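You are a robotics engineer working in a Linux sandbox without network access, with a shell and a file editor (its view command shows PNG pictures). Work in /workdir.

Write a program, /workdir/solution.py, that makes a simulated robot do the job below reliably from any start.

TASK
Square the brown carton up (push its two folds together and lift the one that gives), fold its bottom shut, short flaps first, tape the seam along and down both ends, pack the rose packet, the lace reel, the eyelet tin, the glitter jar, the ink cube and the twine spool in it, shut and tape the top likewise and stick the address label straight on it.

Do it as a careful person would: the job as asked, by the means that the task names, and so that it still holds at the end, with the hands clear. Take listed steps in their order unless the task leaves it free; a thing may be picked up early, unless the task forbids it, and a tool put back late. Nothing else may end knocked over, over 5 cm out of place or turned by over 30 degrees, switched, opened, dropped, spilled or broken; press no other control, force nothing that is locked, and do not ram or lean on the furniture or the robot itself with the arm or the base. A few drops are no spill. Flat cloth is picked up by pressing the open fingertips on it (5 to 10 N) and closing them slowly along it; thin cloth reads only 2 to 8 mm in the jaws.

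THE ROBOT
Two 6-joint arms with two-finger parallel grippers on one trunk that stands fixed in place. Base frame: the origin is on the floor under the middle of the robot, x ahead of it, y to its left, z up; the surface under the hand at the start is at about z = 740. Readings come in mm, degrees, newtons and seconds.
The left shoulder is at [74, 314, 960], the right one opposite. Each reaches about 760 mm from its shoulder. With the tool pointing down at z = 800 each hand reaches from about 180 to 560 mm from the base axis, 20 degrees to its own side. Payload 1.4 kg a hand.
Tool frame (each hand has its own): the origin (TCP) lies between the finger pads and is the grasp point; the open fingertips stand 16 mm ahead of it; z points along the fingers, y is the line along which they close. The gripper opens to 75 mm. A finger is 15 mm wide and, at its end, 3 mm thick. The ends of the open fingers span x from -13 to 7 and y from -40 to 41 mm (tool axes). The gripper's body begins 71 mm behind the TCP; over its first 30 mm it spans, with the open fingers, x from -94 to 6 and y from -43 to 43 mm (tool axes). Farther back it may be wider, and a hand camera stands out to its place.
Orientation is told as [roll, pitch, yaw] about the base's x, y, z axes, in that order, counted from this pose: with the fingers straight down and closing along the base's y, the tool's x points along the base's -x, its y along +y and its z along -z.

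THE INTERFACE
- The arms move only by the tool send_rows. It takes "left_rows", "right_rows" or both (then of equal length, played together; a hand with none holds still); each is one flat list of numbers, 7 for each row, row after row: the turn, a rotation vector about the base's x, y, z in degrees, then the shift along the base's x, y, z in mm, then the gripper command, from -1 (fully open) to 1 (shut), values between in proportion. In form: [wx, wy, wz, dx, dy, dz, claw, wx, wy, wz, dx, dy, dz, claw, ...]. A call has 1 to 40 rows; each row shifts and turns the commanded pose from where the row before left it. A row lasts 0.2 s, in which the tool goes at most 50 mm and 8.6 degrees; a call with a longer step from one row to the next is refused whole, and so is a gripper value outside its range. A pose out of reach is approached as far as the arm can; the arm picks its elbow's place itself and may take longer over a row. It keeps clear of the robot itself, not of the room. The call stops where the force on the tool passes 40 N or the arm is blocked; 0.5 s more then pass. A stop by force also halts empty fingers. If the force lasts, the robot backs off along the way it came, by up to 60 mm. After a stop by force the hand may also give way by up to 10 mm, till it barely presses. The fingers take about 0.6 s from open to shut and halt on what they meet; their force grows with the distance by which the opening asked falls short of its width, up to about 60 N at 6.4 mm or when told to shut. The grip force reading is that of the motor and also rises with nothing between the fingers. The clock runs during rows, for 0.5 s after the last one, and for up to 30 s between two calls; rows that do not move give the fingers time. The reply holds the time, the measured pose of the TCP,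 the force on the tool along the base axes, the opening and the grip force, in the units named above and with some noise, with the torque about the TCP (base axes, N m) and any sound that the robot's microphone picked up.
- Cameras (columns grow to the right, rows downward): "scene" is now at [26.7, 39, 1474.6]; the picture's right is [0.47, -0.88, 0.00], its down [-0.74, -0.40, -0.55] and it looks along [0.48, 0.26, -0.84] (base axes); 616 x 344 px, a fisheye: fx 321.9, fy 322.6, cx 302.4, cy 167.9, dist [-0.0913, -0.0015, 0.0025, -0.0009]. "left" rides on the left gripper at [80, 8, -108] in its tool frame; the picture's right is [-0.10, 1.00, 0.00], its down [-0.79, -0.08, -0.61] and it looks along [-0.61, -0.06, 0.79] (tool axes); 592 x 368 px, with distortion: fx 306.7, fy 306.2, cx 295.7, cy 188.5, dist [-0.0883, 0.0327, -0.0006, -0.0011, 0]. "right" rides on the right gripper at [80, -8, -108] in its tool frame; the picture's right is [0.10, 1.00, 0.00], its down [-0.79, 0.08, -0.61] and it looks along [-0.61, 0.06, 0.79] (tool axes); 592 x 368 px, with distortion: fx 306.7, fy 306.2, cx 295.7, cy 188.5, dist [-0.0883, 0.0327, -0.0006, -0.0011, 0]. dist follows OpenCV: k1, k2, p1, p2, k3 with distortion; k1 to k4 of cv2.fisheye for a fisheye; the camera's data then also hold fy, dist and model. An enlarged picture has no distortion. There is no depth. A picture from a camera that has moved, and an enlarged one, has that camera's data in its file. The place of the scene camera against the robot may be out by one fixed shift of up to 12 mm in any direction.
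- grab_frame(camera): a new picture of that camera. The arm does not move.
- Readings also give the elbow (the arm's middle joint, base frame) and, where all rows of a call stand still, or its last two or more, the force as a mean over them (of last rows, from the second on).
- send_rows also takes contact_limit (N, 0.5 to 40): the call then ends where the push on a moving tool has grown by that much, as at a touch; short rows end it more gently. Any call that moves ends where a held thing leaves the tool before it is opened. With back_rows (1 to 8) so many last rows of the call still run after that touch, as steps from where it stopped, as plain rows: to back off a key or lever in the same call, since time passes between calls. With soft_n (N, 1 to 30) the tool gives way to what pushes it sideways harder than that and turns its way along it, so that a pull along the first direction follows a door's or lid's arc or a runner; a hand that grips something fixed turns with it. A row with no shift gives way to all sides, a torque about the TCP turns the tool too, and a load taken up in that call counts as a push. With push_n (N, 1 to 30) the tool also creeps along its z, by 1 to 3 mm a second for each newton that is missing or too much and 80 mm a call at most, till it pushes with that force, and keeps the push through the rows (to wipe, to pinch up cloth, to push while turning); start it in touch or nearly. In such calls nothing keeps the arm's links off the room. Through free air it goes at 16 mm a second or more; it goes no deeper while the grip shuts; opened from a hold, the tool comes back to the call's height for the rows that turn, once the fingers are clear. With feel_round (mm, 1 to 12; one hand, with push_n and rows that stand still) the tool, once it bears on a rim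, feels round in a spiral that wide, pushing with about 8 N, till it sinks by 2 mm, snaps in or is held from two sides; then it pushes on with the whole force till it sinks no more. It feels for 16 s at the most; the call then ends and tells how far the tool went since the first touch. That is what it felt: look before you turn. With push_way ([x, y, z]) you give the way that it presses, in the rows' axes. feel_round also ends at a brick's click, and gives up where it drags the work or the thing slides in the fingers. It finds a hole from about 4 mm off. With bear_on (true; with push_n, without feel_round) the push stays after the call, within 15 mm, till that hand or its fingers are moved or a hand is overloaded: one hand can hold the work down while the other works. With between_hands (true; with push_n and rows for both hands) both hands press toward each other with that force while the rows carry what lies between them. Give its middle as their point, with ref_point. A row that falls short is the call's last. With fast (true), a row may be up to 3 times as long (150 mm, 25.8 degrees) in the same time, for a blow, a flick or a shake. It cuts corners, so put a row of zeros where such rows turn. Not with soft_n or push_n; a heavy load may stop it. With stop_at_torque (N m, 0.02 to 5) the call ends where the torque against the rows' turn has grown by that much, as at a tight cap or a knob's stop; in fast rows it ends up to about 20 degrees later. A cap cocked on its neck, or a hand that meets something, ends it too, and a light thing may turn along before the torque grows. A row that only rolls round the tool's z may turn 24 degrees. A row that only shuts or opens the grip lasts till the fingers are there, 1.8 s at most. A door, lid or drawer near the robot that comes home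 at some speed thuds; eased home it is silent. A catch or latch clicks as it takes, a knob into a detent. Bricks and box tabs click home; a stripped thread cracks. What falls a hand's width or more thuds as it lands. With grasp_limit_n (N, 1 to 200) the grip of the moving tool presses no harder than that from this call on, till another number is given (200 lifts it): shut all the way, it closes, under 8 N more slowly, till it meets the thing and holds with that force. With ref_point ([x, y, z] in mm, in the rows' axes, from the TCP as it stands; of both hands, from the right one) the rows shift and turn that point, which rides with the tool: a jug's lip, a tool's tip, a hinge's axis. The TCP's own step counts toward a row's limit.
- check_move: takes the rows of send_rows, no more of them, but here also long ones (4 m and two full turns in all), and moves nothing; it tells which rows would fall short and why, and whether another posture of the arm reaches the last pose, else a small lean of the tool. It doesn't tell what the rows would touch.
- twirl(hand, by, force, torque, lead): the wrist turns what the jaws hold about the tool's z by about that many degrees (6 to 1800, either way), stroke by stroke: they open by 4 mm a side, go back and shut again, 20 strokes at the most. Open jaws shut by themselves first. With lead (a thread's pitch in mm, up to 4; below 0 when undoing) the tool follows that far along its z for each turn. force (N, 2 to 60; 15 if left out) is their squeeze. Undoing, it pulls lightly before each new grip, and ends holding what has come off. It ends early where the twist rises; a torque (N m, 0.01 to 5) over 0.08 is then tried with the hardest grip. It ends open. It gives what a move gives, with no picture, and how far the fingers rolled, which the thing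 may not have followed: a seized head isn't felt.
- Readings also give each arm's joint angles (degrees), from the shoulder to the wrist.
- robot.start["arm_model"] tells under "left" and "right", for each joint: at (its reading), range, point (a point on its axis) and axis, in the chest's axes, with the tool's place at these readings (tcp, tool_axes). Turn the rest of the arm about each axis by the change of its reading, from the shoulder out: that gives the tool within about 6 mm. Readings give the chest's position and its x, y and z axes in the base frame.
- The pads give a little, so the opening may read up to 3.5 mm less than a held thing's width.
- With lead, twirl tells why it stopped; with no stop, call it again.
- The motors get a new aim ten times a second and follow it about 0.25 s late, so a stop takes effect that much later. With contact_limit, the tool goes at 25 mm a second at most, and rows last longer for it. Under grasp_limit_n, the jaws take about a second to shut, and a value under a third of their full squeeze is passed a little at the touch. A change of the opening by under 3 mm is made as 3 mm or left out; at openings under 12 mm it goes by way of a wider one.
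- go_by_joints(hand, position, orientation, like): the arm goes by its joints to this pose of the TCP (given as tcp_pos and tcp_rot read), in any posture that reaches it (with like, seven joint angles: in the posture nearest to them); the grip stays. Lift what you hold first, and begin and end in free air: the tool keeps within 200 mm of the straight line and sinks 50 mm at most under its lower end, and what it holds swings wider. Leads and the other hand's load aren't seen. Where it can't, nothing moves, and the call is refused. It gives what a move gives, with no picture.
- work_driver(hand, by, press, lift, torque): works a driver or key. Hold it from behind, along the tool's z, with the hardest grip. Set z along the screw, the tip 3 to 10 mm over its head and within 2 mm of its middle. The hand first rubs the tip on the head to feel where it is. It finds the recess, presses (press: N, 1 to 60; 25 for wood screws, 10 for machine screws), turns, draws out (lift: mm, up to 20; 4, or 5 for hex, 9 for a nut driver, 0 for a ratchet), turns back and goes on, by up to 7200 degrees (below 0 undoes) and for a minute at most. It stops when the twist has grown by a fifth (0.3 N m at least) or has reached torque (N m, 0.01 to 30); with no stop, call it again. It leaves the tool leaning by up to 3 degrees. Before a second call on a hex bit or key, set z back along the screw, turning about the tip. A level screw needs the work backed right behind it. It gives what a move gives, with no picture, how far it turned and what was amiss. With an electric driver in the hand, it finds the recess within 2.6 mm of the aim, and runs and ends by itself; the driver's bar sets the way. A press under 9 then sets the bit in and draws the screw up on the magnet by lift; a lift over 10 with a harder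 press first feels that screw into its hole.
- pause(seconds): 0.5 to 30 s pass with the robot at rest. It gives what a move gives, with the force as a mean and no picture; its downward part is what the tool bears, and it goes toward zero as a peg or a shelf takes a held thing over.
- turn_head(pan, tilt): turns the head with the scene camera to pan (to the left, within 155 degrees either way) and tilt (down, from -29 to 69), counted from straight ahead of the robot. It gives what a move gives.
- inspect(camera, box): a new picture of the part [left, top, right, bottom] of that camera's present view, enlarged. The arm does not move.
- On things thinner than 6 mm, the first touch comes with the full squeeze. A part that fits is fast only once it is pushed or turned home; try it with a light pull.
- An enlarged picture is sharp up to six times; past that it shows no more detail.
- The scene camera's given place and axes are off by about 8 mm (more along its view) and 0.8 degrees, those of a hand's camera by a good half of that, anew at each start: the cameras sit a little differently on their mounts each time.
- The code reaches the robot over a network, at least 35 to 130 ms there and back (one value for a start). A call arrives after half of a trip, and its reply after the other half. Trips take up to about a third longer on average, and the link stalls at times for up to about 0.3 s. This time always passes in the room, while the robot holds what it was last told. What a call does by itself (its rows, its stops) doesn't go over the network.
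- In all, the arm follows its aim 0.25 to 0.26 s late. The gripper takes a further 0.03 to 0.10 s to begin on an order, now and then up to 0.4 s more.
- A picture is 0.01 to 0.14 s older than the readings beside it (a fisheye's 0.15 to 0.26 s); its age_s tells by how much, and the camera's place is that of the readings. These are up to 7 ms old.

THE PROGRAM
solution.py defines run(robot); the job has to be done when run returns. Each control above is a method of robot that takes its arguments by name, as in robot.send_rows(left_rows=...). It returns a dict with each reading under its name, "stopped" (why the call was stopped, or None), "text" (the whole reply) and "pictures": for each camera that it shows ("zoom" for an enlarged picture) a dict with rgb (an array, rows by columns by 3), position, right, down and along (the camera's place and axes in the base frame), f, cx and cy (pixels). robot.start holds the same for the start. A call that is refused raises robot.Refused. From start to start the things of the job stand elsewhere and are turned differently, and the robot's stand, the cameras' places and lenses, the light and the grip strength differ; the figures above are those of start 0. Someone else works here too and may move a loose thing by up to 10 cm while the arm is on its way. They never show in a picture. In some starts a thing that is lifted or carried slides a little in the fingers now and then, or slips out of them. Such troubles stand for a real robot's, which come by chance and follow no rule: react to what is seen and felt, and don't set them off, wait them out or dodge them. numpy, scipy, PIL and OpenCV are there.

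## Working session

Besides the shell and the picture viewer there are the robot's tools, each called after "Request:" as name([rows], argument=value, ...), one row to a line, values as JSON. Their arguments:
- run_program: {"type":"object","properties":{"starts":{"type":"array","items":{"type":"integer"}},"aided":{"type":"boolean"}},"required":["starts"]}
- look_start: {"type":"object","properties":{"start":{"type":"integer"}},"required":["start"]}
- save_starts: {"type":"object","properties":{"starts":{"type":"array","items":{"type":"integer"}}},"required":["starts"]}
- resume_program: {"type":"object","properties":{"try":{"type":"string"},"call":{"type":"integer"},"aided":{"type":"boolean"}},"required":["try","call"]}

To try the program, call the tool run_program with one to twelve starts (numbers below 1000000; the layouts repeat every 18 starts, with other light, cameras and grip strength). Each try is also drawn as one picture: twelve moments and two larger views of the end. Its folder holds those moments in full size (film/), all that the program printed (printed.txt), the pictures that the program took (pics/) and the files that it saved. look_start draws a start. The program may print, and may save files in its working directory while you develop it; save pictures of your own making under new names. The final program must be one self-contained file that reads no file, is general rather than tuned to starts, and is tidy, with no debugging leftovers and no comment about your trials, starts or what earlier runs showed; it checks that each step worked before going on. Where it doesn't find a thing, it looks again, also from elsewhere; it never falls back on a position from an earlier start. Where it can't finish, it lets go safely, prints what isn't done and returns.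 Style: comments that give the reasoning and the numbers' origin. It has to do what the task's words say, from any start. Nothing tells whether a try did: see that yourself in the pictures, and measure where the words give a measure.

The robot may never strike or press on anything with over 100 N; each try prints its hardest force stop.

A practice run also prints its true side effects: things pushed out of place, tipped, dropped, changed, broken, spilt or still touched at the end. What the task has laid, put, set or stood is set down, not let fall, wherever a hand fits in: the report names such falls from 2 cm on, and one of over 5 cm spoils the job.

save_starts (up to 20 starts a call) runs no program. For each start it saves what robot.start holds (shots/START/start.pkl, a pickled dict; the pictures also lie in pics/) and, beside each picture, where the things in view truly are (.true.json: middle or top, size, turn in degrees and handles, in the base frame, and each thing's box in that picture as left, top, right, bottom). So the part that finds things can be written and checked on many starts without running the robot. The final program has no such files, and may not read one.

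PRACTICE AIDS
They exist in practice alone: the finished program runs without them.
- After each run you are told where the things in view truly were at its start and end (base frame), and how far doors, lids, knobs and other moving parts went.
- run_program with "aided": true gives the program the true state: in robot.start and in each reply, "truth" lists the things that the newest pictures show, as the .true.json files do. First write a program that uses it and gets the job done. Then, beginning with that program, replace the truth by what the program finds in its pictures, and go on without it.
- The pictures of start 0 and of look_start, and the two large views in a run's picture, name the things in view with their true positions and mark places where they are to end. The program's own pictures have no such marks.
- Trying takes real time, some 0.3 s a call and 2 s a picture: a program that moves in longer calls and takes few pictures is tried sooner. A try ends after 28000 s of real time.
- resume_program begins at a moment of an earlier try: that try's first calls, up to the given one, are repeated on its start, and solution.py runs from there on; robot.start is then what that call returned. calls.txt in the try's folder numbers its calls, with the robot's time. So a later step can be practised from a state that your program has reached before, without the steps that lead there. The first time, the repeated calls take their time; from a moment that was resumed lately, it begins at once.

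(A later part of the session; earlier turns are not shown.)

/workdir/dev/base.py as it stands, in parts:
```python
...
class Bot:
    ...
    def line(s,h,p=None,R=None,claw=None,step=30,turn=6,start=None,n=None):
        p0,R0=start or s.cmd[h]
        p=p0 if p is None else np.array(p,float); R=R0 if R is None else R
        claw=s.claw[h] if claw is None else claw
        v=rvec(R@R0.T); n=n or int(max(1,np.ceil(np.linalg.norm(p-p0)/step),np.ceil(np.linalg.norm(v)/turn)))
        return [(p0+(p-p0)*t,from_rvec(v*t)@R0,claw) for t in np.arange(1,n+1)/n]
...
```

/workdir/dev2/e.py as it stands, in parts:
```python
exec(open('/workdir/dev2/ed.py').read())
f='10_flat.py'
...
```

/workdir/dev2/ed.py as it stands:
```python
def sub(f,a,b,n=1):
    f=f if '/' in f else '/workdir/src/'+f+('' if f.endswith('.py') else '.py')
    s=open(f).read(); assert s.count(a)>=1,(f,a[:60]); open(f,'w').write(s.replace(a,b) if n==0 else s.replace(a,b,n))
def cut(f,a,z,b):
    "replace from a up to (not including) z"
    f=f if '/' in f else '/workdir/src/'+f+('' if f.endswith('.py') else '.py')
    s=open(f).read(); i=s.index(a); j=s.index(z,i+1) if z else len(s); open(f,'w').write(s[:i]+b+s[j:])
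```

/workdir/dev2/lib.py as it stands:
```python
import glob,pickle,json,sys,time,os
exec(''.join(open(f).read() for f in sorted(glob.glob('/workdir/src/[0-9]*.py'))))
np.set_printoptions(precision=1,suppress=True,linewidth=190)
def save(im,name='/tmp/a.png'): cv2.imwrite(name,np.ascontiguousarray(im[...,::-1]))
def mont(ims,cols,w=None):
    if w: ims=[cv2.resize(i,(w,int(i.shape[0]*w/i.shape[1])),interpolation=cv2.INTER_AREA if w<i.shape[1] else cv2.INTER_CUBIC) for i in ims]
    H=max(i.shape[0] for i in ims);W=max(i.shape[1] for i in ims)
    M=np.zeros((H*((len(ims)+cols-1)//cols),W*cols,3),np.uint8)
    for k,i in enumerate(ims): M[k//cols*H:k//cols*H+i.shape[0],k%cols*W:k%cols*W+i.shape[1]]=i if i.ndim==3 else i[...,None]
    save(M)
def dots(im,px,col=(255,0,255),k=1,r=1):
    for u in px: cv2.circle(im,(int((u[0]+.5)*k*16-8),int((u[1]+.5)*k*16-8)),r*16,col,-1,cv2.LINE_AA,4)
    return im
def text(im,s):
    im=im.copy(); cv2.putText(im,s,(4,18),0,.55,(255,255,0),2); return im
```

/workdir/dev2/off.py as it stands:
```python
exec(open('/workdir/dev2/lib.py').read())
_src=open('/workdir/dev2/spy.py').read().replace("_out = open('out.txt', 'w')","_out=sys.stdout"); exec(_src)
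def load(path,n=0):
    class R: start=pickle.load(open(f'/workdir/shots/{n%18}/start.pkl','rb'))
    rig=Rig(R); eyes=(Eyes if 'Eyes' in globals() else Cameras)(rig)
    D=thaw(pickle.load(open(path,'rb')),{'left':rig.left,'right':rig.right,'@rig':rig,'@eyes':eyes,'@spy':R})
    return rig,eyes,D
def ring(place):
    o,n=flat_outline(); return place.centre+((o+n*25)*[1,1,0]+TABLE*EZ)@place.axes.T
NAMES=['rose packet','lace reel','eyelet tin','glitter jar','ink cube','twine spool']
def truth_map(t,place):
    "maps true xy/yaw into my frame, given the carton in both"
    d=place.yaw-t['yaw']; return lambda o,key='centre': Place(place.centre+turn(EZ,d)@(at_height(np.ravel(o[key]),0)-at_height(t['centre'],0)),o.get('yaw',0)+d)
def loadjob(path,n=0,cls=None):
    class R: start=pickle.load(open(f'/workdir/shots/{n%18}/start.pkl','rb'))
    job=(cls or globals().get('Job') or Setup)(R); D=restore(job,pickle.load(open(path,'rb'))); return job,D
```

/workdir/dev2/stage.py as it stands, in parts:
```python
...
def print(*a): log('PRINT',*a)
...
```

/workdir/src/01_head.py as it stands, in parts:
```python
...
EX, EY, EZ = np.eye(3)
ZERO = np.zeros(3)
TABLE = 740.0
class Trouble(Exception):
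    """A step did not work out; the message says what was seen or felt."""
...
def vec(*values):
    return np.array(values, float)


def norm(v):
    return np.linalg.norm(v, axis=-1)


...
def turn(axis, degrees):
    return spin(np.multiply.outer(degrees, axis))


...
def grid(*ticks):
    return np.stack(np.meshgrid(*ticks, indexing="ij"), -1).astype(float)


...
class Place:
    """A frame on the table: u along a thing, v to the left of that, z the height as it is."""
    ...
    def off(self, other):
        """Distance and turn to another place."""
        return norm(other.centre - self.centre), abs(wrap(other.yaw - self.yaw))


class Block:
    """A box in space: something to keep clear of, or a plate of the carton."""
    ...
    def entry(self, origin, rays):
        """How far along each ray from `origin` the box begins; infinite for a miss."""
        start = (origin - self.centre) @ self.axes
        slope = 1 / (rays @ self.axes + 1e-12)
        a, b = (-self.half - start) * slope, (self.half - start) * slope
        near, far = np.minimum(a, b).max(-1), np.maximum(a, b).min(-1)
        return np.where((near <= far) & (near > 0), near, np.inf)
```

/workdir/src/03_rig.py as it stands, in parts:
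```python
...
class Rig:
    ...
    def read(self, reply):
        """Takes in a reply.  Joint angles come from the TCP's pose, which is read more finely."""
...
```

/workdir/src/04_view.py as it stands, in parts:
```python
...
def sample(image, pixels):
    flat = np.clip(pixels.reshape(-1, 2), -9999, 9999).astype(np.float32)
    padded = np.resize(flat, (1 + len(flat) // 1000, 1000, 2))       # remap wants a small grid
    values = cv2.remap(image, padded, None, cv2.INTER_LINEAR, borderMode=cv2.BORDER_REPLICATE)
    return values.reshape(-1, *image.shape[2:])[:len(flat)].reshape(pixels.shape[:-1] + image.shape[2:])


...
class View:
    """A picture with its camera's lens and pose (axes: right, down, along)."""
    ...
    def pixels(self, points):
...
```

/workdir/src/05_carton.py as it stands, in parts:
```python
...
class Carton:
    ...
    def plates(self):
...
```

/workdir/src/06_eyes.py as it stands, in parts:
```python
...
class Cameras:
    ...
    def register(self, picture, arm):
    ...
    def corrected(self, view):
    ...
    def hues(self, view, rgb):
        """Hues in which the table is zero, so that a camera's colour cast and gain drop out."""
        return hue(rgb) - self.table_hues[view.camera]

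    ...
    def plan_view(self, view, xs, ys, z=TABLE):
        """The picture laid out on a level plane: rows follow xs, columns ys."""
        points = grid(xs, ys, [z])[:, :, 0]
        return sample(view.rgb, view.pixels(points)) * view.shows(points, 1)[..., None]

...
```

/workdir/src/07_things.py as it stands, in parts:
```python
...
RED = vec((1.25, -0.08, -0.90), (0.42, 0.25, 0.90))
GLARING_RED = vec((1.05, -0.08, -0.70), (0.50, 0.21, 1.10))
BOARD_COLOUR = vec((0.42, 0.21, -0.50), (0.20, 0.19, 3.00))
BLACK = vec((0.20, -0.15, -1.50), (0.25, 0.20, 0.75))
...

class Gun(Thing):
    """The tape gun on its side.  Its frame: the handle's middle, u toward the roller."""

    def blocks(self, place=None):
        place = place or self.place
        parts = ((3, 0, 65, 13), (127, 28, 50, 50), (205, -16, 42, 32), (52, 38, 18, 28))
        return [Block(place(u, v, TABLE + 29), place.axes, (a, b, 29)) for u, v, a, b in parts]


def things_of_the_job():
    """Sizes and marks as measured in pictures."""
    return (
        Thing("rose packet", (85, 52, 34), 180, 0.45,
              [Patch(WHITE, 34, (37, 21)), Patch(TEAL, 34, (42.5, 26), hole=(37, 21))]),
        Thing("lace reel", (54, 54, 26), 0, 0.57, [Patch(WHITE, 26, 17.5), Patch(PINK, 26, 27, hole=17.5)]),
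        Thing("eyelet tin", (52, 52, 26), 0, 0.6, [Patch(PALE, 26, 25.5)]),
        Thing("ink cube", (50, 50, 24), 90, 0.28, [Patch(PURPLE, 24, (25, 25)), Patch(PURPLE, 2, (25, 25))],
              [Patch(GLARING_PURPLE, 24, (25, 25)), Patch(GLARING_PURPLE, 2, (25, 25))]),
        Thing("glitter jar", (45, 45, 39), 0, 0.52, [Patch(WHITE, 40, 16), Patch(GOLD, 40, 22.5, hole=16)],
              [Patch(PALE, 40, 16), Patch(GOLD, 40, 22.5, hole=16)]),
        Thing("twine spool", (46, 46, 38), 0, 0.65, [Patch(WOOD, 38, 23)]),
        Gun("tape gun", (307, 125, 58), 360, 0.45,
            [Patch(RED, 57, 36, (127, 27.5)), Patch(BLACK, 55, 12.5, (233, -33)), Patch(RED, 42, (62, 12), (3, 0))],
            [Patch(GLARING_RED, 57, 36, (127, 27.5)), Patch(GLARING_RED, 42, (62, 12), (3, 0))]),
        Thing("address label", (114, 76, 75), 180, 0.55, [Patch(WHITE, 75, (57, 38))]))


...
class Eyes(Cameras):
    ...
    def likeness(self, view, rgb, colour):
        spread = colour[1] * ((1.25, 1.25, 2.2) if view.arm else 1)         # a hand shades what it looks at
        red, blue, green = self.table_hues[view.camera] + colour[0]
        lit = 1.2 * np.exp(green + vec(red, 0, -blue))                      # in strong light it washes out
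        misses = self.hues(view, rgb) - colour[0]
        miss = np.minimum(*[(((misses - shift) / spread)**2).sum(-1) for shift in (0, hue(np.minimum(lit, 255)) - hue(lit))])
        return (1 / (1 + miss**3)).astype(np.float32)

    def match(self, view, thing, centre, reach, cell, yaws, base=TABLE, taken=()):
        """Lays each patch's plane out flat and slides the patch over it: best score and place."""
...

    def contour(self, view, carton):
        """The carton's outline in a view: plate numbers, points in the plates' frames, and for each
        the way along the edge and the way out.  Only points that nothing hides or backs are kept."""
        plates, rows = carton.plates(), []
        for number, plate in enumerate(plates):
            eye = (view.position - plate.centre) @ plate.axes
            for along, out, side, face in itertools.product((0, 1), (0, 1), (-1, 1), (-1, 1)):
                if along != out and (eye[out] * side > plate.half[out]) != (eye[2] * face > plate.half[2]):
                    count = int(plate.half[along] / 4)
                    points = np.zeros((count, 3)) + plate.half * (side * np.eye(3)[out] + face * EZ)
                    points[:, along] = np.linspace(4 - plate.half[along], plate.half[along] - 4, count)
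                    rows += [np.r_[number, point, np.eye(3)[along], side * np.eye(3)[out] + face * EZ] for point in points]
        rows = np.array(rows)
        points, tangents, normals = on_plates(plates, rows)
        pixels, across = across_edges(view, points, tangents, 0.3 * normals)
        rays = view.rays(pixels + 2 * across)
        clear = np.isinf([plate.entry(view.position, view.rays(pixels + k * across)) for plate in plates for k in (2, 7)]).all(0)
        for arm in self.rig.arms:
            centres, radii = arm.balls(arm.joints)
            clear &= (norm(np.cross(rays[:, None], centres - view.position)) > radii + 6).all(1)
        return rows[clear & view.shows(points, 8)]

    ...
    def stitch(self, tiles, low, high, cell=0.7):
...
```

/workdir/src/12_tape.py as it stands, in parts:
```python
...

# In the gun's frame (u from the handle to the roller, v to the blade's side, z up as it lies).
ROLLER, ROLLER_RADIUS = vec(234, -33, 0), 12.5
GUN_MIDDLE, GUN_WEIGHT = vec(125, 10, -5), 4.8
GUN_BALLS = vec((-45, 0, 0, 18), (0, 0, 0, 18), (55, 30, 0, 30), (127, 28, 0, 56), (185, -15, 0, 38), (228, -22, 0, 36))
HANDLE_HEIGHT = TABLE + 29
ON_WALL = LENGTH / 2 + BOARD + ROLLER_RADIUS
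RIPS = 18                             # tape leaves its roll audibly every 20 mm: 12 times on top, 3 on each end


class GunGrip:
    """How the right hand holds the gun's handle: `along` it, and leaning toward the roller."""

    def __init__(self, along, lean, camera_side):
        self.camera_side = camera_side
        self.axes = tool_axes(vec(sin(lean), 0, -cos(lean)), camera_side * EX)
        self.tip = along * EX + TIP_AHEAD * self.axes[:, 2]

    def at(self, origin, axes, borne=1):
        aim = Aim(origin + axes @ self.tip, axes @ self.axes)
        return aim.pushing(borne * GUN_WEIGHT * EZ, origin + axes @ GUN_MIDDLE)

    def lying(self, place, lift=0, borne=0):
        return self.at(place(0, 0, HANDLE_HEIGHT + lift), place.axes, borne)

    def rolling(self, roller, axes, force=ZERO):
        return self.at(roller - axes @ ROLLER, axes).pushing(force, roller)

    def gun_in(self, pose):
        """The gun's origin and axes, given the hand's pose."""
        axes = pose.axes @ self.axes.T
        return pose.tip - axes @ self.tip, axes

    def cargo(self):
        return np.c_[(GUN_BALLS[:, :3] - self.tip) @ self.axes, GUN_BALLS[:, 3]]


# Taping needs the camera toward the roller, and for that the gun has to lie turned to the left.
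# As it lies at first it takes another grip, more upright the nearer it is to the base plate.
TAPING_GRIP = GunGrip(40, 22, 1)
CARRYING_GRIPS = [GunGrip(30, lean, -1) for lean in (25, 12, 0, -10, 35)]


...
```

View /tmp/a.png

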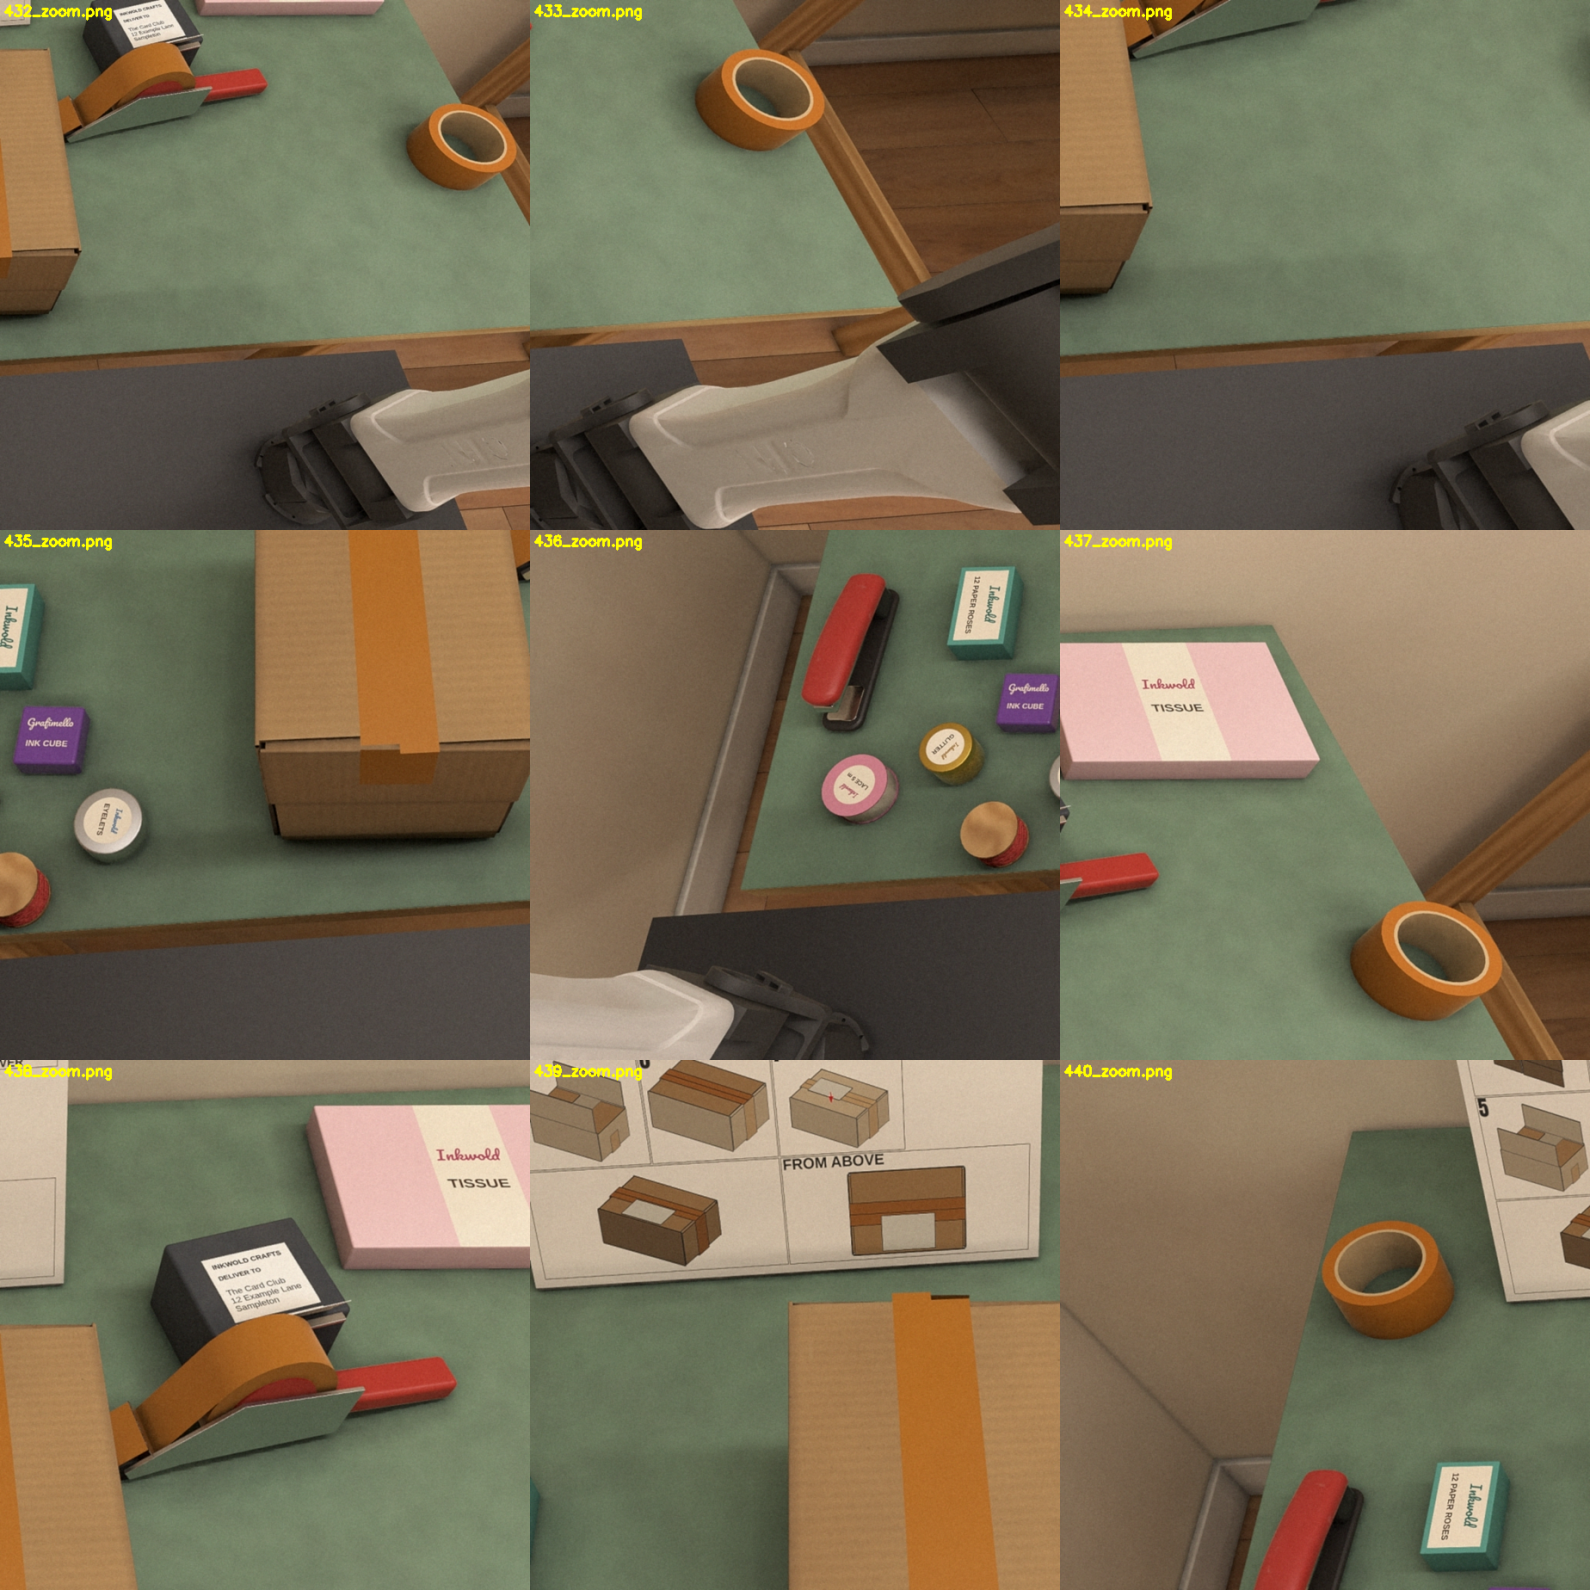

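```bash
cd /workdir; for n in 27 28; do grep "^   [ 0-9][0-9][0-9] " runs/096_start$n/out.txt | cut -c1-150 | awk 'NR<=13 || NR>=33'; echo; done
```

```text
   325  135.0  36.0 60 (0, 0)  -> u  130.2 v -4.8 z  31.5 e 61.0 [2.4 2.4 2.3 0.3 0.  0.1] L [3. 1. 2.]
   326  162.0  10.0 63 (0, 0)  -> u  162.2 v -1.2 z   7.4 e 63.8 [2.3 3.  3.6 0.4 0.  0.1] L [3. 1. 2.]
   327  157.0 -25.0 71 (0, 0)  -> u  156.1 v -1.6 z -25.1 e 71.9 [2.8 3.9 3.6 0.6 0.  0.2] L [4. 1. 2.]
   328  152.0 -54.0 75 (0, 0)  -> u  151.4 v -0.2 z -53.5 e 75.8 [3.1 3.9 3.3 0.6 0.  0.1] L [4. 1. 2.]
   329  136.0 -54.0 75 (-3, 0) -> u  137.6 v  2.2 z -53.0 e 75.7 [3.1 2.9 2.9 0.3 0.  0.2] L [4. 1. 2.] : rip
   330  136.0 -54.0 75 (-9, 0) -> u  139.5 v  0.2 z -52.8 e 75.7 [3.1 2.8 2.3 0.2 0.  0.6] L [ 4. -1.  3.]
   331  136.0 -46.0 75 (-9, 0) -> u  139.8 v -0.2 z -45.3 e 75.8 [3.1 2.8 1.9 0.2 0.  0.8] L [ 4. -1.  2.] : rip
   332  136.0 -37.0 75 (-9, 0) -> u  139.8 v -0.5 z -35.7 e 76.0 [3.1 3.1 1.3 0.2 0.  1. ] L [ 4. -1.  2.]
   333  136.0 -28.0 75 (-9, 0) -> u  139.8 v -0.3 z -27.0 e 75.9 [3.1 3.3 0.8 0.3 0.  1.2] L [ 4. -1.  2.]
   334  136.0 -21.0 75 (-9, 0) -> u  140.1 v -0.1 z -22.4 e 75.9 [3.1 3.3 1.5 0.3 0.  1.1] L [ 4. -1.  2.] : rip
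   335  136.0 -14.0 75 (-9, 0) -> u  140.3 v -0.5 z -14.5 e 75.9 [3.1 3.6 1.7 0.3 0.  1. ] L [ 4. -1.  2.]
   336  136.0 -12.0 74 (-1, 0) -> u  138.1 v  2.6 z -11.6 e 74.7 [3.1 2.3 1.5 0.2 0.  0.7] L [4. 0. 2.]
   337  139.0  18.0 68 (0, 0)  -> u  139.0 v -1.7 z  16.0 e 69.0 [3.1 3.1 2.5 0.3 0.  0.5] L [3. 0. 2.]
   369 -140.0  14.0 40 (0, 0)  -> u -136.2 v  3.6 z  17.3 e 39.7 [-2.1  4.1  1.2  0.8  0.   0.1] L [3. 1. 1.]
   370 -146.0 -19.2 40 (0, 0)  -> u -144.7 v  1.3 z -18.1 e 39.8 [-2.7  3.4  0.6  0.7  0.  -0. ] L [3. 1. 1.]
   371 -136.0 -18.2 40 (3, 0)  -> u -137.8 v  3.0 z -16.7 e 40.4 [-2.7  1.9 -0.1  0.3  0.   0.1] L [1. 0. 1.] : rip
   372 -136.0 -19.2 42 (9, 0)  -> u -134.1 v  7.4 z -11.8 e 42.2 [-2.7 -1.8 -3.8 -0.9 -0.   0.4] L [ 1. -0.  1.]
   373 -136.0 -27.2 42 (9, 0)  -> u -132.9 v  8.1 z -15.7 e 41.4 [-2.7 -5.8 -9.6 -2.  -0.   0.5] L [ 1. -0.  1.]
   374 -136.0 -37.2 42 (9, 0)  -> u -132.4 v  7.5 z -29.6 e 41.3 [ -2.7  -9.6 -12.   -2.8  -0.    0.5] L [ 1. -0.  1.] : rip
   375 -136.0 -46.2 42 (9, 0)  -> u -132.7 v  5.5 z -38.8 e 41.2 [ -2.7 -12.  -12.   -3.3  -0.    0.4] L [ 1. -0.  1.] : rip
   376 -136.0 -55.2 42 (9, 0)  -> u -132.6 v  4.2 z -47.4 e 41.1 [ -2.7 -12.  -12.   -3.6  -0.    0.2] L [ 1. -0.  1.]
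   378 -136.0 -52.2 48 (5, 0)  -> u -134.0 v -3.4 z -53.4 e 47.4 [ -2.7 -10.3 -11.4  -2.7  -0.   -0.1] L [ 1. -1.  1.]
   379 -136.0 -52.2 54 (5, 0)  -> u -137.2 v -2.3 z -57.0 e 53.7 [-2.7 -9.1 -9.1 -2.  -0.  -0.4] L [ 1. -1.  1.] : snap
   380 -136.0 -52.2 60 (5, 0)  -> u -139.7 v  0.5 z -52.8 e 59.6 [-2.7 -9.4 -8.8 -1.7 -0.  -0.9] L [ 1. -1.  1.]
   381 -150.0 -50.0 62 (0, 0)  -> u -154.8 v -15.3 z -62.1 e 62.4 [-0.3 -1.7 -2.7 -0.3 -0.  -0.5] L [ 1. -0.  1.]
   382 -165.0 -20.0 62 (0, 0)  -> u -165.1 v -7.3 z -25.7 e 62.4 [-0.2  1.9  0.1  0.4  0.  -0.1] L [2. 0. 1.]
   383 -165.0  40.0 62 (0, 0)  -> u -164.1 v -3.7 z  37.8 e 62.4 [-0.7  3.8  1.2  0.7  0.   0.1] L [2. 0. 1.]

   340  135.0  36.0 60 (0, 0)  -> u  129.7 v -1.1 z  32.4 e 60.8 [ 2.6  0.6  1.8  0.3  0.  -0.2] L [2. 0. 2.]
   341  162.0  10.0 63 (0, 0)  -> u  160.8 v  0.4 z   9.0 e 63.7 [ 3.2  0.4  2.3  0.4  0.  -0. ] L [2. 0. 2.]
   342  157.0 -25.0 71 (0, 0)  -> u  155.9 v -1.2 z -24.3 e 71.8 [3.8 1.  2.  0.4 0.  0. ] L [2. 0. 2.]
   343  152.0 -54.0 75 (0, 0)  -> u  150.1 v -2.0 z -53.2 e 75.9 [4.7 2.  1.5 0.5 0.  0.1] L [2. 0. 2.]
   344  136.0 -54.0 75 (-3, 0) -> u  136.6 v  0.8 z -54.5 e 76.3 [4.7 1.6 1.8 0.4 0.  0.3] L [1. 0. 2.]
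   345  136.0 -54.0 75 (-9, 0) -> u  139.1 v  0.8 z -52.2 e 76.3 [4.7 1.2 0.9 0.2 0.  0.5] L [ 2. -1.  3.]
   346  136.0 -54.0 75 (-12, 0)-> u  138.7 v  2.0 z -51.1 e 76.4 [ 4.7  0.2 -0.6 -0.2 -0.   0.8] L [1. 0. 2.] : rip
   347  136.0 -46.0 75 (-12, 0)-> u  139.2 v  0.9 z -46.7 e 76.3 [ 4.7 -0.3 -0.2 -0.3 -0.   0.8] L [1. 0. 2.]
   348  136.0 -37.0 75 (-12, 0)-> u  139.2 v  1.0 z -36.5 e 76.3 [ 4.7 -0.8 -0.4 -0.4 -0.   0.9] L [1. 0. 2.] : rip
   349  136.0 -28.0 75 (-12, 0)-> u  139.7 v  0.5 z -27.1 e 76.3 [ 4.7 -1.  -0.9 -0.5 -0.   0.9] L [1. 0. 2.]
   350  136.0 -21.0 75 (-12, 0)-> u  140.0 v  0.8 z -21.0 e 76.3 [ 4.7 -1.4 -0.9 -0.6 -0.   0.9] L [1. 0. 2.]
   351  136.0 -14.0 75 (-12, 0)-> u  140.4 v -0.0 z -13.8 e 76.2 [ 4.7 -1.4 -1.  -0.6 -0.   0.9] L [1. 0. 2.] : rip
   352  136.0 -12.0 74 (-1, 0) -> u  136.0 v -2.3 z -16.3 e 75.2 [ 4.7 -0.2  1.2 -0.2 -0.   0.4] L [ 1. -0.  2.]
   379 -112.0  12.5 40 (0, -1) -> u -108.2 v -4.1 z  11.9 e 40.1 [0.8 2.7 2.6 0.5 0.  0.3] L [1. 0. 2.]
   385 -140.0  14.0 40 (0, 0)  -> u -137.1 v -3.4 z  12.2 e 39.9 [-0.6  4.5  3.4  1.   0.   0.2] L [2. 0. 2.]
   386 -146.0 -16.6 40 (0, 0)  -> u -144.1 v -2.6 z -17.2 e 39.7 [-1.6  5.7  3.7  1.2  0.   0.3] L [2. 1. 2.]
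   387 -136.0 -15.6 40 (3, 0)  -> u -130.2 v -6.5 z -14.8 e 38.9 [-1.6  9.   3.3  1.6  0.   0.7] L [1. 1. 1.]
   388 -136.0 -16.6 42 (12, 0) -> u -127.9 v -4.7 z -13.5 e 40.5 [-1.6 11.3  1.7  1.9  0.   1.1] L [ 1. -0.  1.] : rip
   389 -136.0 -24.6 42 (12, 0) -> u -127.4 v  0.1 z -21.8 e 40.4 [-1.6 11.3  0.3  1.7  0.   1.3] L [ 1. -0.  1.] : rip
   390 -136.0 -34.6 42 (12, 0) -> u -127.4 v  2.1 z -30.3 e 40.4 [-1.6 10.3 -1.8  1.4  0.   1.4] L [ 1. -0.  1.]
   391 -136.0 -43.6 42 (12, 0) -> u -127.7 v  3.2 z -39.2 e 40.4 [-1.6  8.6 -4.1  1.   0.   1.4] L [ 1. -0.  1.] : rip
   392 -136.0 -52.6 42 (12, 0) -> u -127.6 v  2.9 z -48.9 e 40.3 [-1.6  7.2 -5.9  0.7  0.   1.5] L [ 1. -0.  1.]
   394 -136.0 -49.6 48 (5, 0)  -> u -125.1 v -1.8 z -51.2 e 45.8 [-1.6  8.1 -5.1  0.9  0.   1.4] L [1. 0. 2.]
   395 -136.0 -49.6 54 (5, 0)  -> u -128.2 v -1.9 z -55.0 e 52.7 [-1.6  9.1 -2.4  1.2  0.   1.3] L [1. 0. 2.] : snap
   396 -136.0 -49.6 60 (5, 0)  -> u -132.6 v  0.3 z -54.9 e 59.3 [-1.6  8.9  0.2  1.4  0.   0.9] L [1. 0. 2.]
   397 -150.0 -50.0 62 (0, 0)  -> u -153.7 v  2.8 z -54.2 e 62.8 [0.3 7.6 2.3 1.3 0.  0.6] L [1. 1. 2.]
   398 -165.0 -20.0 62 (0, 0)  -> u -165.3 v  1.3 z -20.9 e 62.4 [0.4 6.9 2.8 1.1 0.  0.5] L [1. 1. 2.]
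   399 -165.0  40.0 62 (0, 0)  -> u -167.0 v  0.7 z  39.7 e 62.8 [1.5 6.6 2.9 1.2 0.  0.3] L [1. 1. 2.]
```

```bash
cd /workdir; cat > /tmp/g2.py <<'E'
exec(open('/workdir/dev2/off.py').read())
from PIL import Image
def pic(p):
    d=json.load(open(p+'.json')); d['rgb']=np.array(Image.open(p+'.png').convert('RGB')); return d
d=pic('/workdir/runs/096_start27/pics/438_zoom'); print({k:v for k,v in d.items() if k!='rgb'})
if 'camera' in d and isinstance(d['camera'],dict): d.update(d['camera'])
v=View(d)
O=vec(557,-414,758); G=Place(ZERO,101).axes@turn(EY,-6.6)@turn(EX,90)
ims=[]
for z in (-29,-13):
    P=O+grid(np.arange(110,-70,-.25),np.arange(-90,270,.25),[z])[:,:,0][...,[1,0,2]]@G.T
    im=sample(v.rgb,v.pixels(P)).copy()
    for u in range(-80,270,20): cv2.line(im,((u+90)*4,0),((u+90)*4,720),(255,255,0) if u%100==0 else (90,90,90),1)
    for w in range(-60,110,20): cv2.line(im,(0,(110-w)*4),(1440,(110-w)*4),(255,255,0) if w==0 else (90,90,90),1)
    ims.append(im)
mont(ims,1)
E
python3 /tmp/g2.py
```

```text
{'position': [31.8, -5.4, 1470.1], 'right': [-0.069, -0.9976, 0.0], 'down': [-0.8636, 0.0598, -0.5006], 'along': [0.4994, -0.0346, -0.8657], 'f': 1244.1, 'cx': -71.9, 'cy': 541.5, 'age_s': 0.193}
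```

View /tmp/a.png

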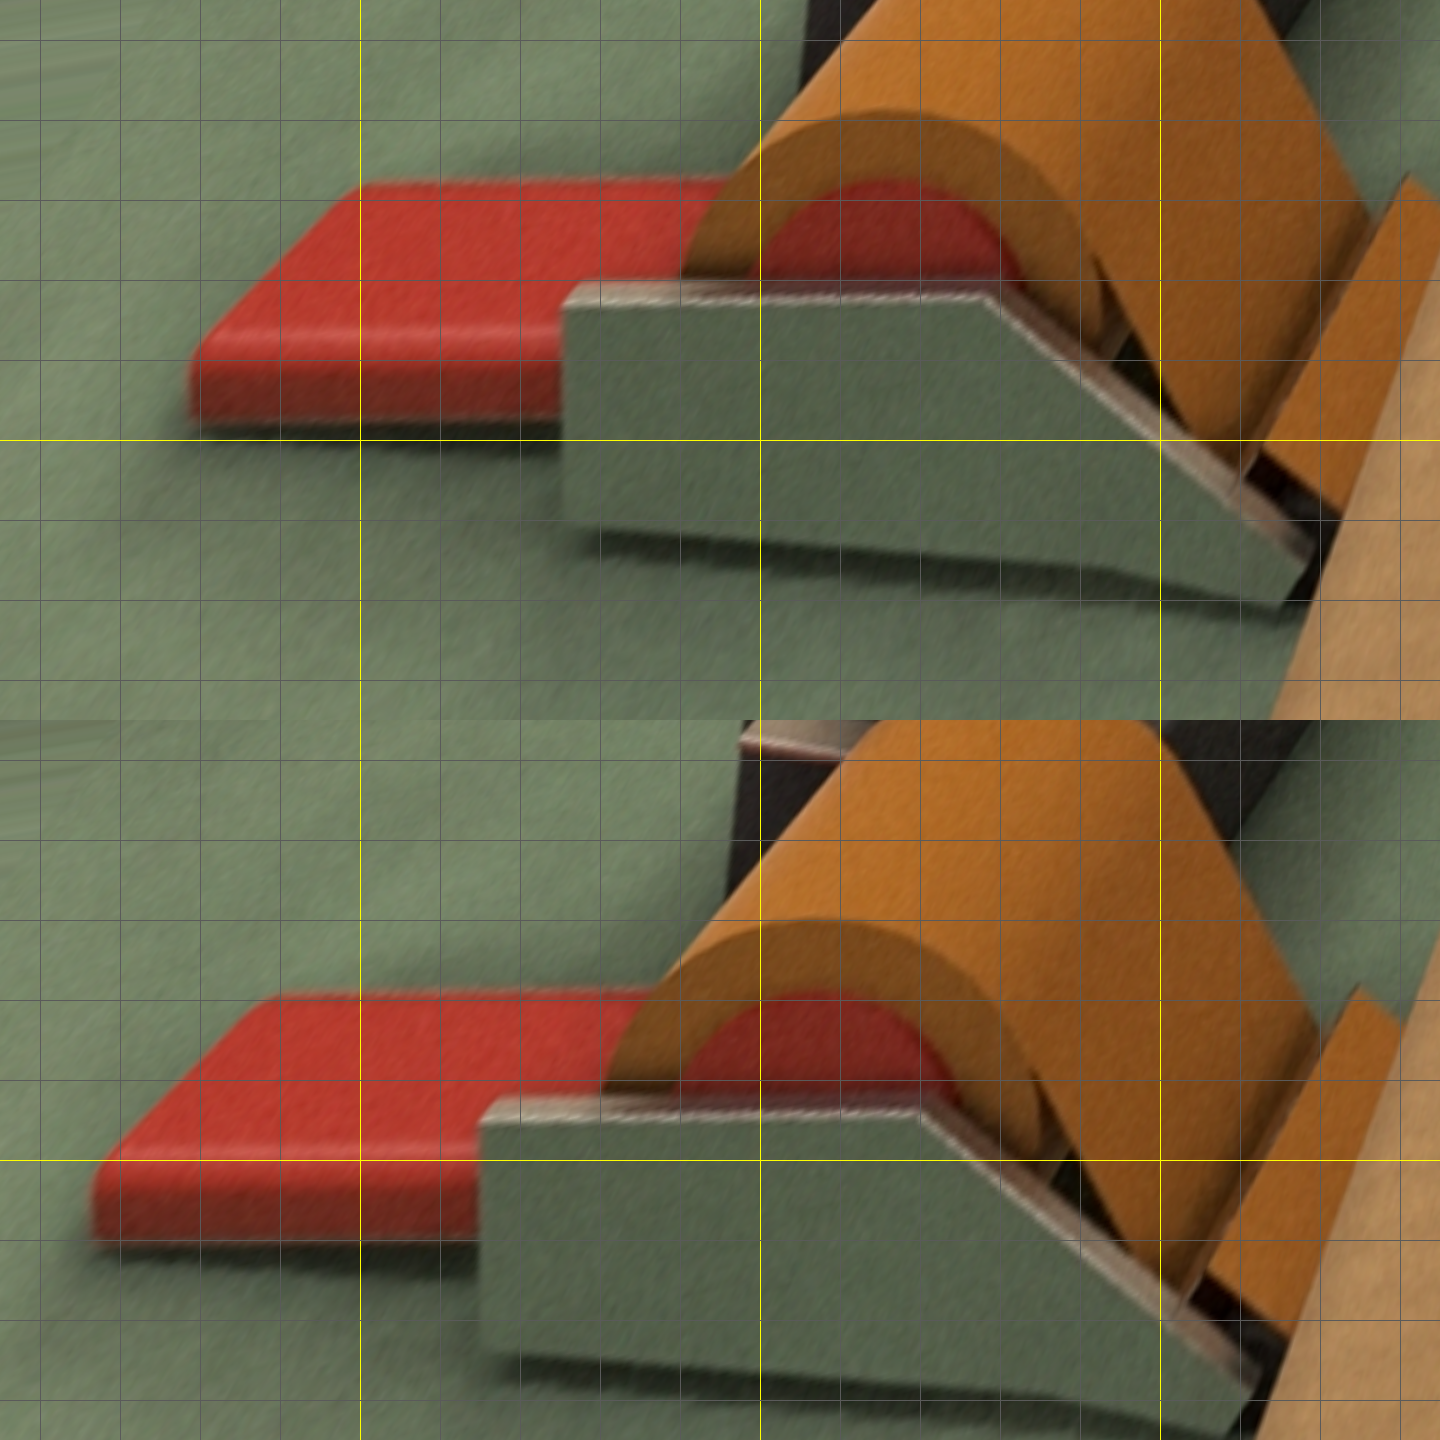

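```bash
cd /workdir; cat > /tmp/e2.py <<'E'
exec(open('/workdir/dev2/ed.py').read())
sub('07_things','''BOARD_COLOUR = ''','''ORANGE = vec((0.72, 0.95, -0.35), (0.25, 0.50, 1.00))
BOARD_COLOUR = ''')
cut('07_things','class Gun(Thing):','def things_of_the_job','''ROLLER, ROLLER_RADIUS = vec(234, -33, 0), 12.5
GUN_MIDDLE, GUN_WEIGHT = vec(125, 10, -5), 4.8


class Gun(Thing):
    """The tape gun.  Its frame: the handle's middle, u toward the roller, z up as it lies on its plate.

    After a fall it may rest otherwise, turned about its handle by `rolled`.
    """

    rolled = 0

    def blocks(self, place=None):
        origin, axes = self.resting(place or self.place, self.rolled)
        parts = ((3, 0, 65, 13), (127, 28, 50, 50), (205, -16, 42, 32), (52, 38, 18, 28))
        return [Block(origin + axes @ vec(u, v, 0), axes, (a, b, 29)) for u, v, a, b in parts]

    @staticmethod
    @functools.lru_cache
    def body():
        """Points that fill it, and for each whether it is red (1), orange (2) or neither (3)."""
        points = grid(np.arange(-62, 247, 2.5), np.arange(-46, 81, 2.5), np.linspace(-29, 29, 24)).reshape(-1, 3)
        (u, v, z), reel = points.T, norm(points[:, :2] - (127, 27.5))
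        plate = (z < -26) & (u > 50) & (v < np.minimum(35, 170 - 0.85 * u)) & (v > -15 - 0.11 * u) & (u < 236)
        tape = (reel < 52) | ((np.abs(v - 300 + 1.45 * u) < 4) & (u > 165) & (u < 222))
        parts = np.select([plate | (norm(points[:, :2] - ROLLER[:2]) < ROLLER_RADIUS),
                           (reel < 36) | ((u < 62) & (np.abs(v) < 11.5) & (np.abs(z) < 15)), tape & (np.abs(z) < 24)], [3, 1, 2])
        return points[parts > 0], parts[parts > 0]

    @staticmethod
    @functools.lru_cache
    def settled(rolled):
        """Its handle's height and its axes at the slope that brings its centre of gravity lowest."""
        options = turn(EY, np.arange(-25, 25.1, 0.5)) @ turn(EX, rolled)
        heights = -(Gun.body()[0] @ options[:, 2].T).min(0)
        best = np.argmin(heights + options[:, 2] @ GUN_MIDDLE)
        return heights[best], options[best]

    def resting(self, place, rolled):
        height, axes = self.settled(rolled)
        return place(0, 0, TABLE + height), place.axes @ axes


''')
sub('07_things','''    def contour(self, view, carton):''','''    def match_body(self, view, gun, rolled, centre, reach, cell, yaws, hiding):
        """Draws the gun as the camera would see it against the table, and slides that over the picture."""
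        def on_table(points):
            return eye + (points - eye) * (eye[2] - TABLE) / (eye[2] - points[:, 2:])

        eye, (points, parts), span = view.position, gun.body(), int(380 / cell)
        ticks = np.arange(-int(reach / cell) - span, int(reach / cell) + span + 1) * cell
        xs, ys = centre[0] + ticks, centre[1] + ticks
        spots, rgb = grid(xs, ys, [TABLE])[:, :, 0], self.plan_view(view, xs, ys)
        plain = np.isinf([block.entry(eye, spots - eye) for block in hiding]).all(0)
        image = np.stack([plain * self.likeness(view, rgb, colour) for colour in (RED, ORANGE)], -1)
        upward = np.argsort(points @ gun.settled(rolled)[1][2])             # what is higher is drawn later
        best = (-1, None)
        for yaw in yaws:
            origin, axes = gun.resting(Place(centre, yaw), rolled)
            rows, columns, _ = np.round((on_table(origin + points[upward] @ axes.T) - centre) / cell).astype(int).T + span
            drawn = np.zeros((2 * span + 1,) * 2, np.uint8)
            drawn[rows, columns] = parts[upward]
            near = cv2.dilate(drawn, np.ones((5, 5))) > 0
            pattern = np.stack([(2.0 * (drawn == k) - near) / (drawn == k).sum() / 2 for k in (1, 2)], -1)
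            scores = cv2.matchTemplate(image, pattern.astype(np.float32), cv2.TM_CCORR)
            if scores.max() > best[0]:
                best = scores.max(), Place(spots[span:, span:][np.unravel_index(scores.argmax(), scores.shape)], yaw)
        return best

    def find_fallen_gun(self, view, gun, centre, hiding):
        """How far the gun is rolled over, and its place."""
        found = []
        for rolled in (0, 90, 180, -90):
            place = self.match_body(view, gun, rolled, centre, 300, 6, range(0, 360, 8), hiding)[1]
            found.append((*self.match_body(view, gun, rolled, place.centre, 30, 3, place.yaw + np.arange(-9, 10, 1.5), hiding), rolled))
        score, place, rolled = max(found, key=lambda match: match[0])
        self.found = found
        if score < 0.35:
            raise Trouble("the tape gun is not to be seen")
        return rolled, place

    def contour(self, view, carton):''')
sub('12_tape','''# In the gun's frame (u from the handle to the roller, v to the blade's side, z up as it lies).
ROLLER, ROLLER_RADIUS = vec(234, -33, 0), 12.5
GUN_MIDDLE, GUN_WEIGHT = vec(125, 10, -5), 4.8
''','')
E
python3 /tmp/e2.py; cat > /tmp/g3.py <<'E'
exec(open('/workdir/dev2/off.py').read())
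from PIL import Image
def pic(p):
    d=json.load(open(p+'.json')); d['rgb']=np.array(Image.open(p+'.png').convert('RGB')); return d
j,D=loadjob('/workdir/runs/096_start27/k_fail.pkl',27); e=j.eyes
for r in (0,90,180,-90,30,60,120,-30,-120): h,a=Gun.settled(r); print(r,round(h,1),'pitch %.1f'%np.degrees(np.arcsin(a[2,0])),'cog %.1f'%(h+a[2]@GUN_MIDDLE))
P='/workdir/runs/096_start27/pics/'
e.latest['scene']=e.register(pic(P+'441_scene'),None)
view=e.stitch([e.corrected(e.register(pic(P+f'{n}_zoom'),None)) for n in range(433,441)],(170,-820),(830,570))
v=e.corrected(e.register(pic(P+'438_zoom'),None))
for px in ((240,270),(200,300),(160,330),(300,300),(230,315),(70,370),(400,310),(260,330),(40,250),(60,450)):
    q=(vec(*px)*v.size[0]/530).astype(int); print(px,v.rgb[q[1],q[0]],np.round(e.hues(v,v.rgb[q[1],q[0]]),2).tolist())
t=time.time(); r,p=e.find_fallen_gun(view,j.gun,vec(400,-350,0),j.carton.plates()); print(time.time()-t,[(round(s,2),q.centre[:2],q.yaw,r) for s,q,r in e.found])
O,G=j.gun.resting(p,r); pts,parts=j.gun.body(); im=v.rgb.copy(); k=np.argsort((pts@G.T)[:,2]); px=v.pixels(O+pts[k]@G.T).astype(int); im2=im.copy()
for (x,y),c in zip(px,parts[k]): cv2.circle(im2,(int(x),int(y)),2,[(255,0,0),(255,160,0),(0,0,255)][c-1],-1)
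L=np.stack([e.likeness(v,v.rgb,c) for c in (RED,ORANGE,ORANGE)],-1)*255
mont([im,im2,L.astype(np.uint8)],3,530)
E
python3 /tmp/g3.py
```

```text
0 29.0 pitch 0.0 cog 24.0
90 17.9 pitch 6.5 cog 42.0
180 29.0 pitch 0.0 cog 34.0
-90 31.8 pitch 21.0 cog 67.3
30 31.7 pitch 4.0 cog 41.0
60 26.2 pitch 6.5 cog 46.5
120 24.0 pitch 7.0 cog 50.3
-30 60.2 pitch 0.0 cog 50.9
-120 35.7 pitch 20.0 cog 72.7
(240, 270) [163  95  33] [0.6299999952316284, 0.75, -0.1899999976158142]
(200, 300) [134  78  29] [0.6299999952316284, 0.6700000166893005, -0.3799999952316284]
(160, 330) [126  74  25] [0.6200000047683716, 0.75, -0.4300000071525574]
(300, 300) [179 108  42] [0.6000000238418579, 0.6499999761581421, -0.07000000029802322]
(230, 315) [145  87  29] [0.6000000238418579, 0.7799999713897705, -0.2800000011920929]
(70, 370) [171 129  82] [0.3799999952316284, 0.20000000298023224, 0.10000000149011612]
(400, 310) [178  57  46] [1.2000000476837158, -0.03999999910593033, -0.6800000071525574]
(260, 330) [116  35  26] [1.2300000190734863, 0.019999999552965164, -1.1200000047683716]
(40, 250) [108 122  93] [-0.009999999776482582, 0.019999999552965164, 0.05000000074505806]
(60, 450) [171 129  83] [0.3799999952316284, 0.1899999976158142, 0.10000000149011612]
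2.334826946258545 [(np.float32(0.27), array([ 340., -623.]), 321.0, 0), (np.float32(0.7), array([ 577., -401.]), 102.0, 90), (np.float32(0.2), array([ 574., -428.]), 280.0, 180), (np.float32(0.5), array([ 577., -413.]), 97.0, -90)]
```

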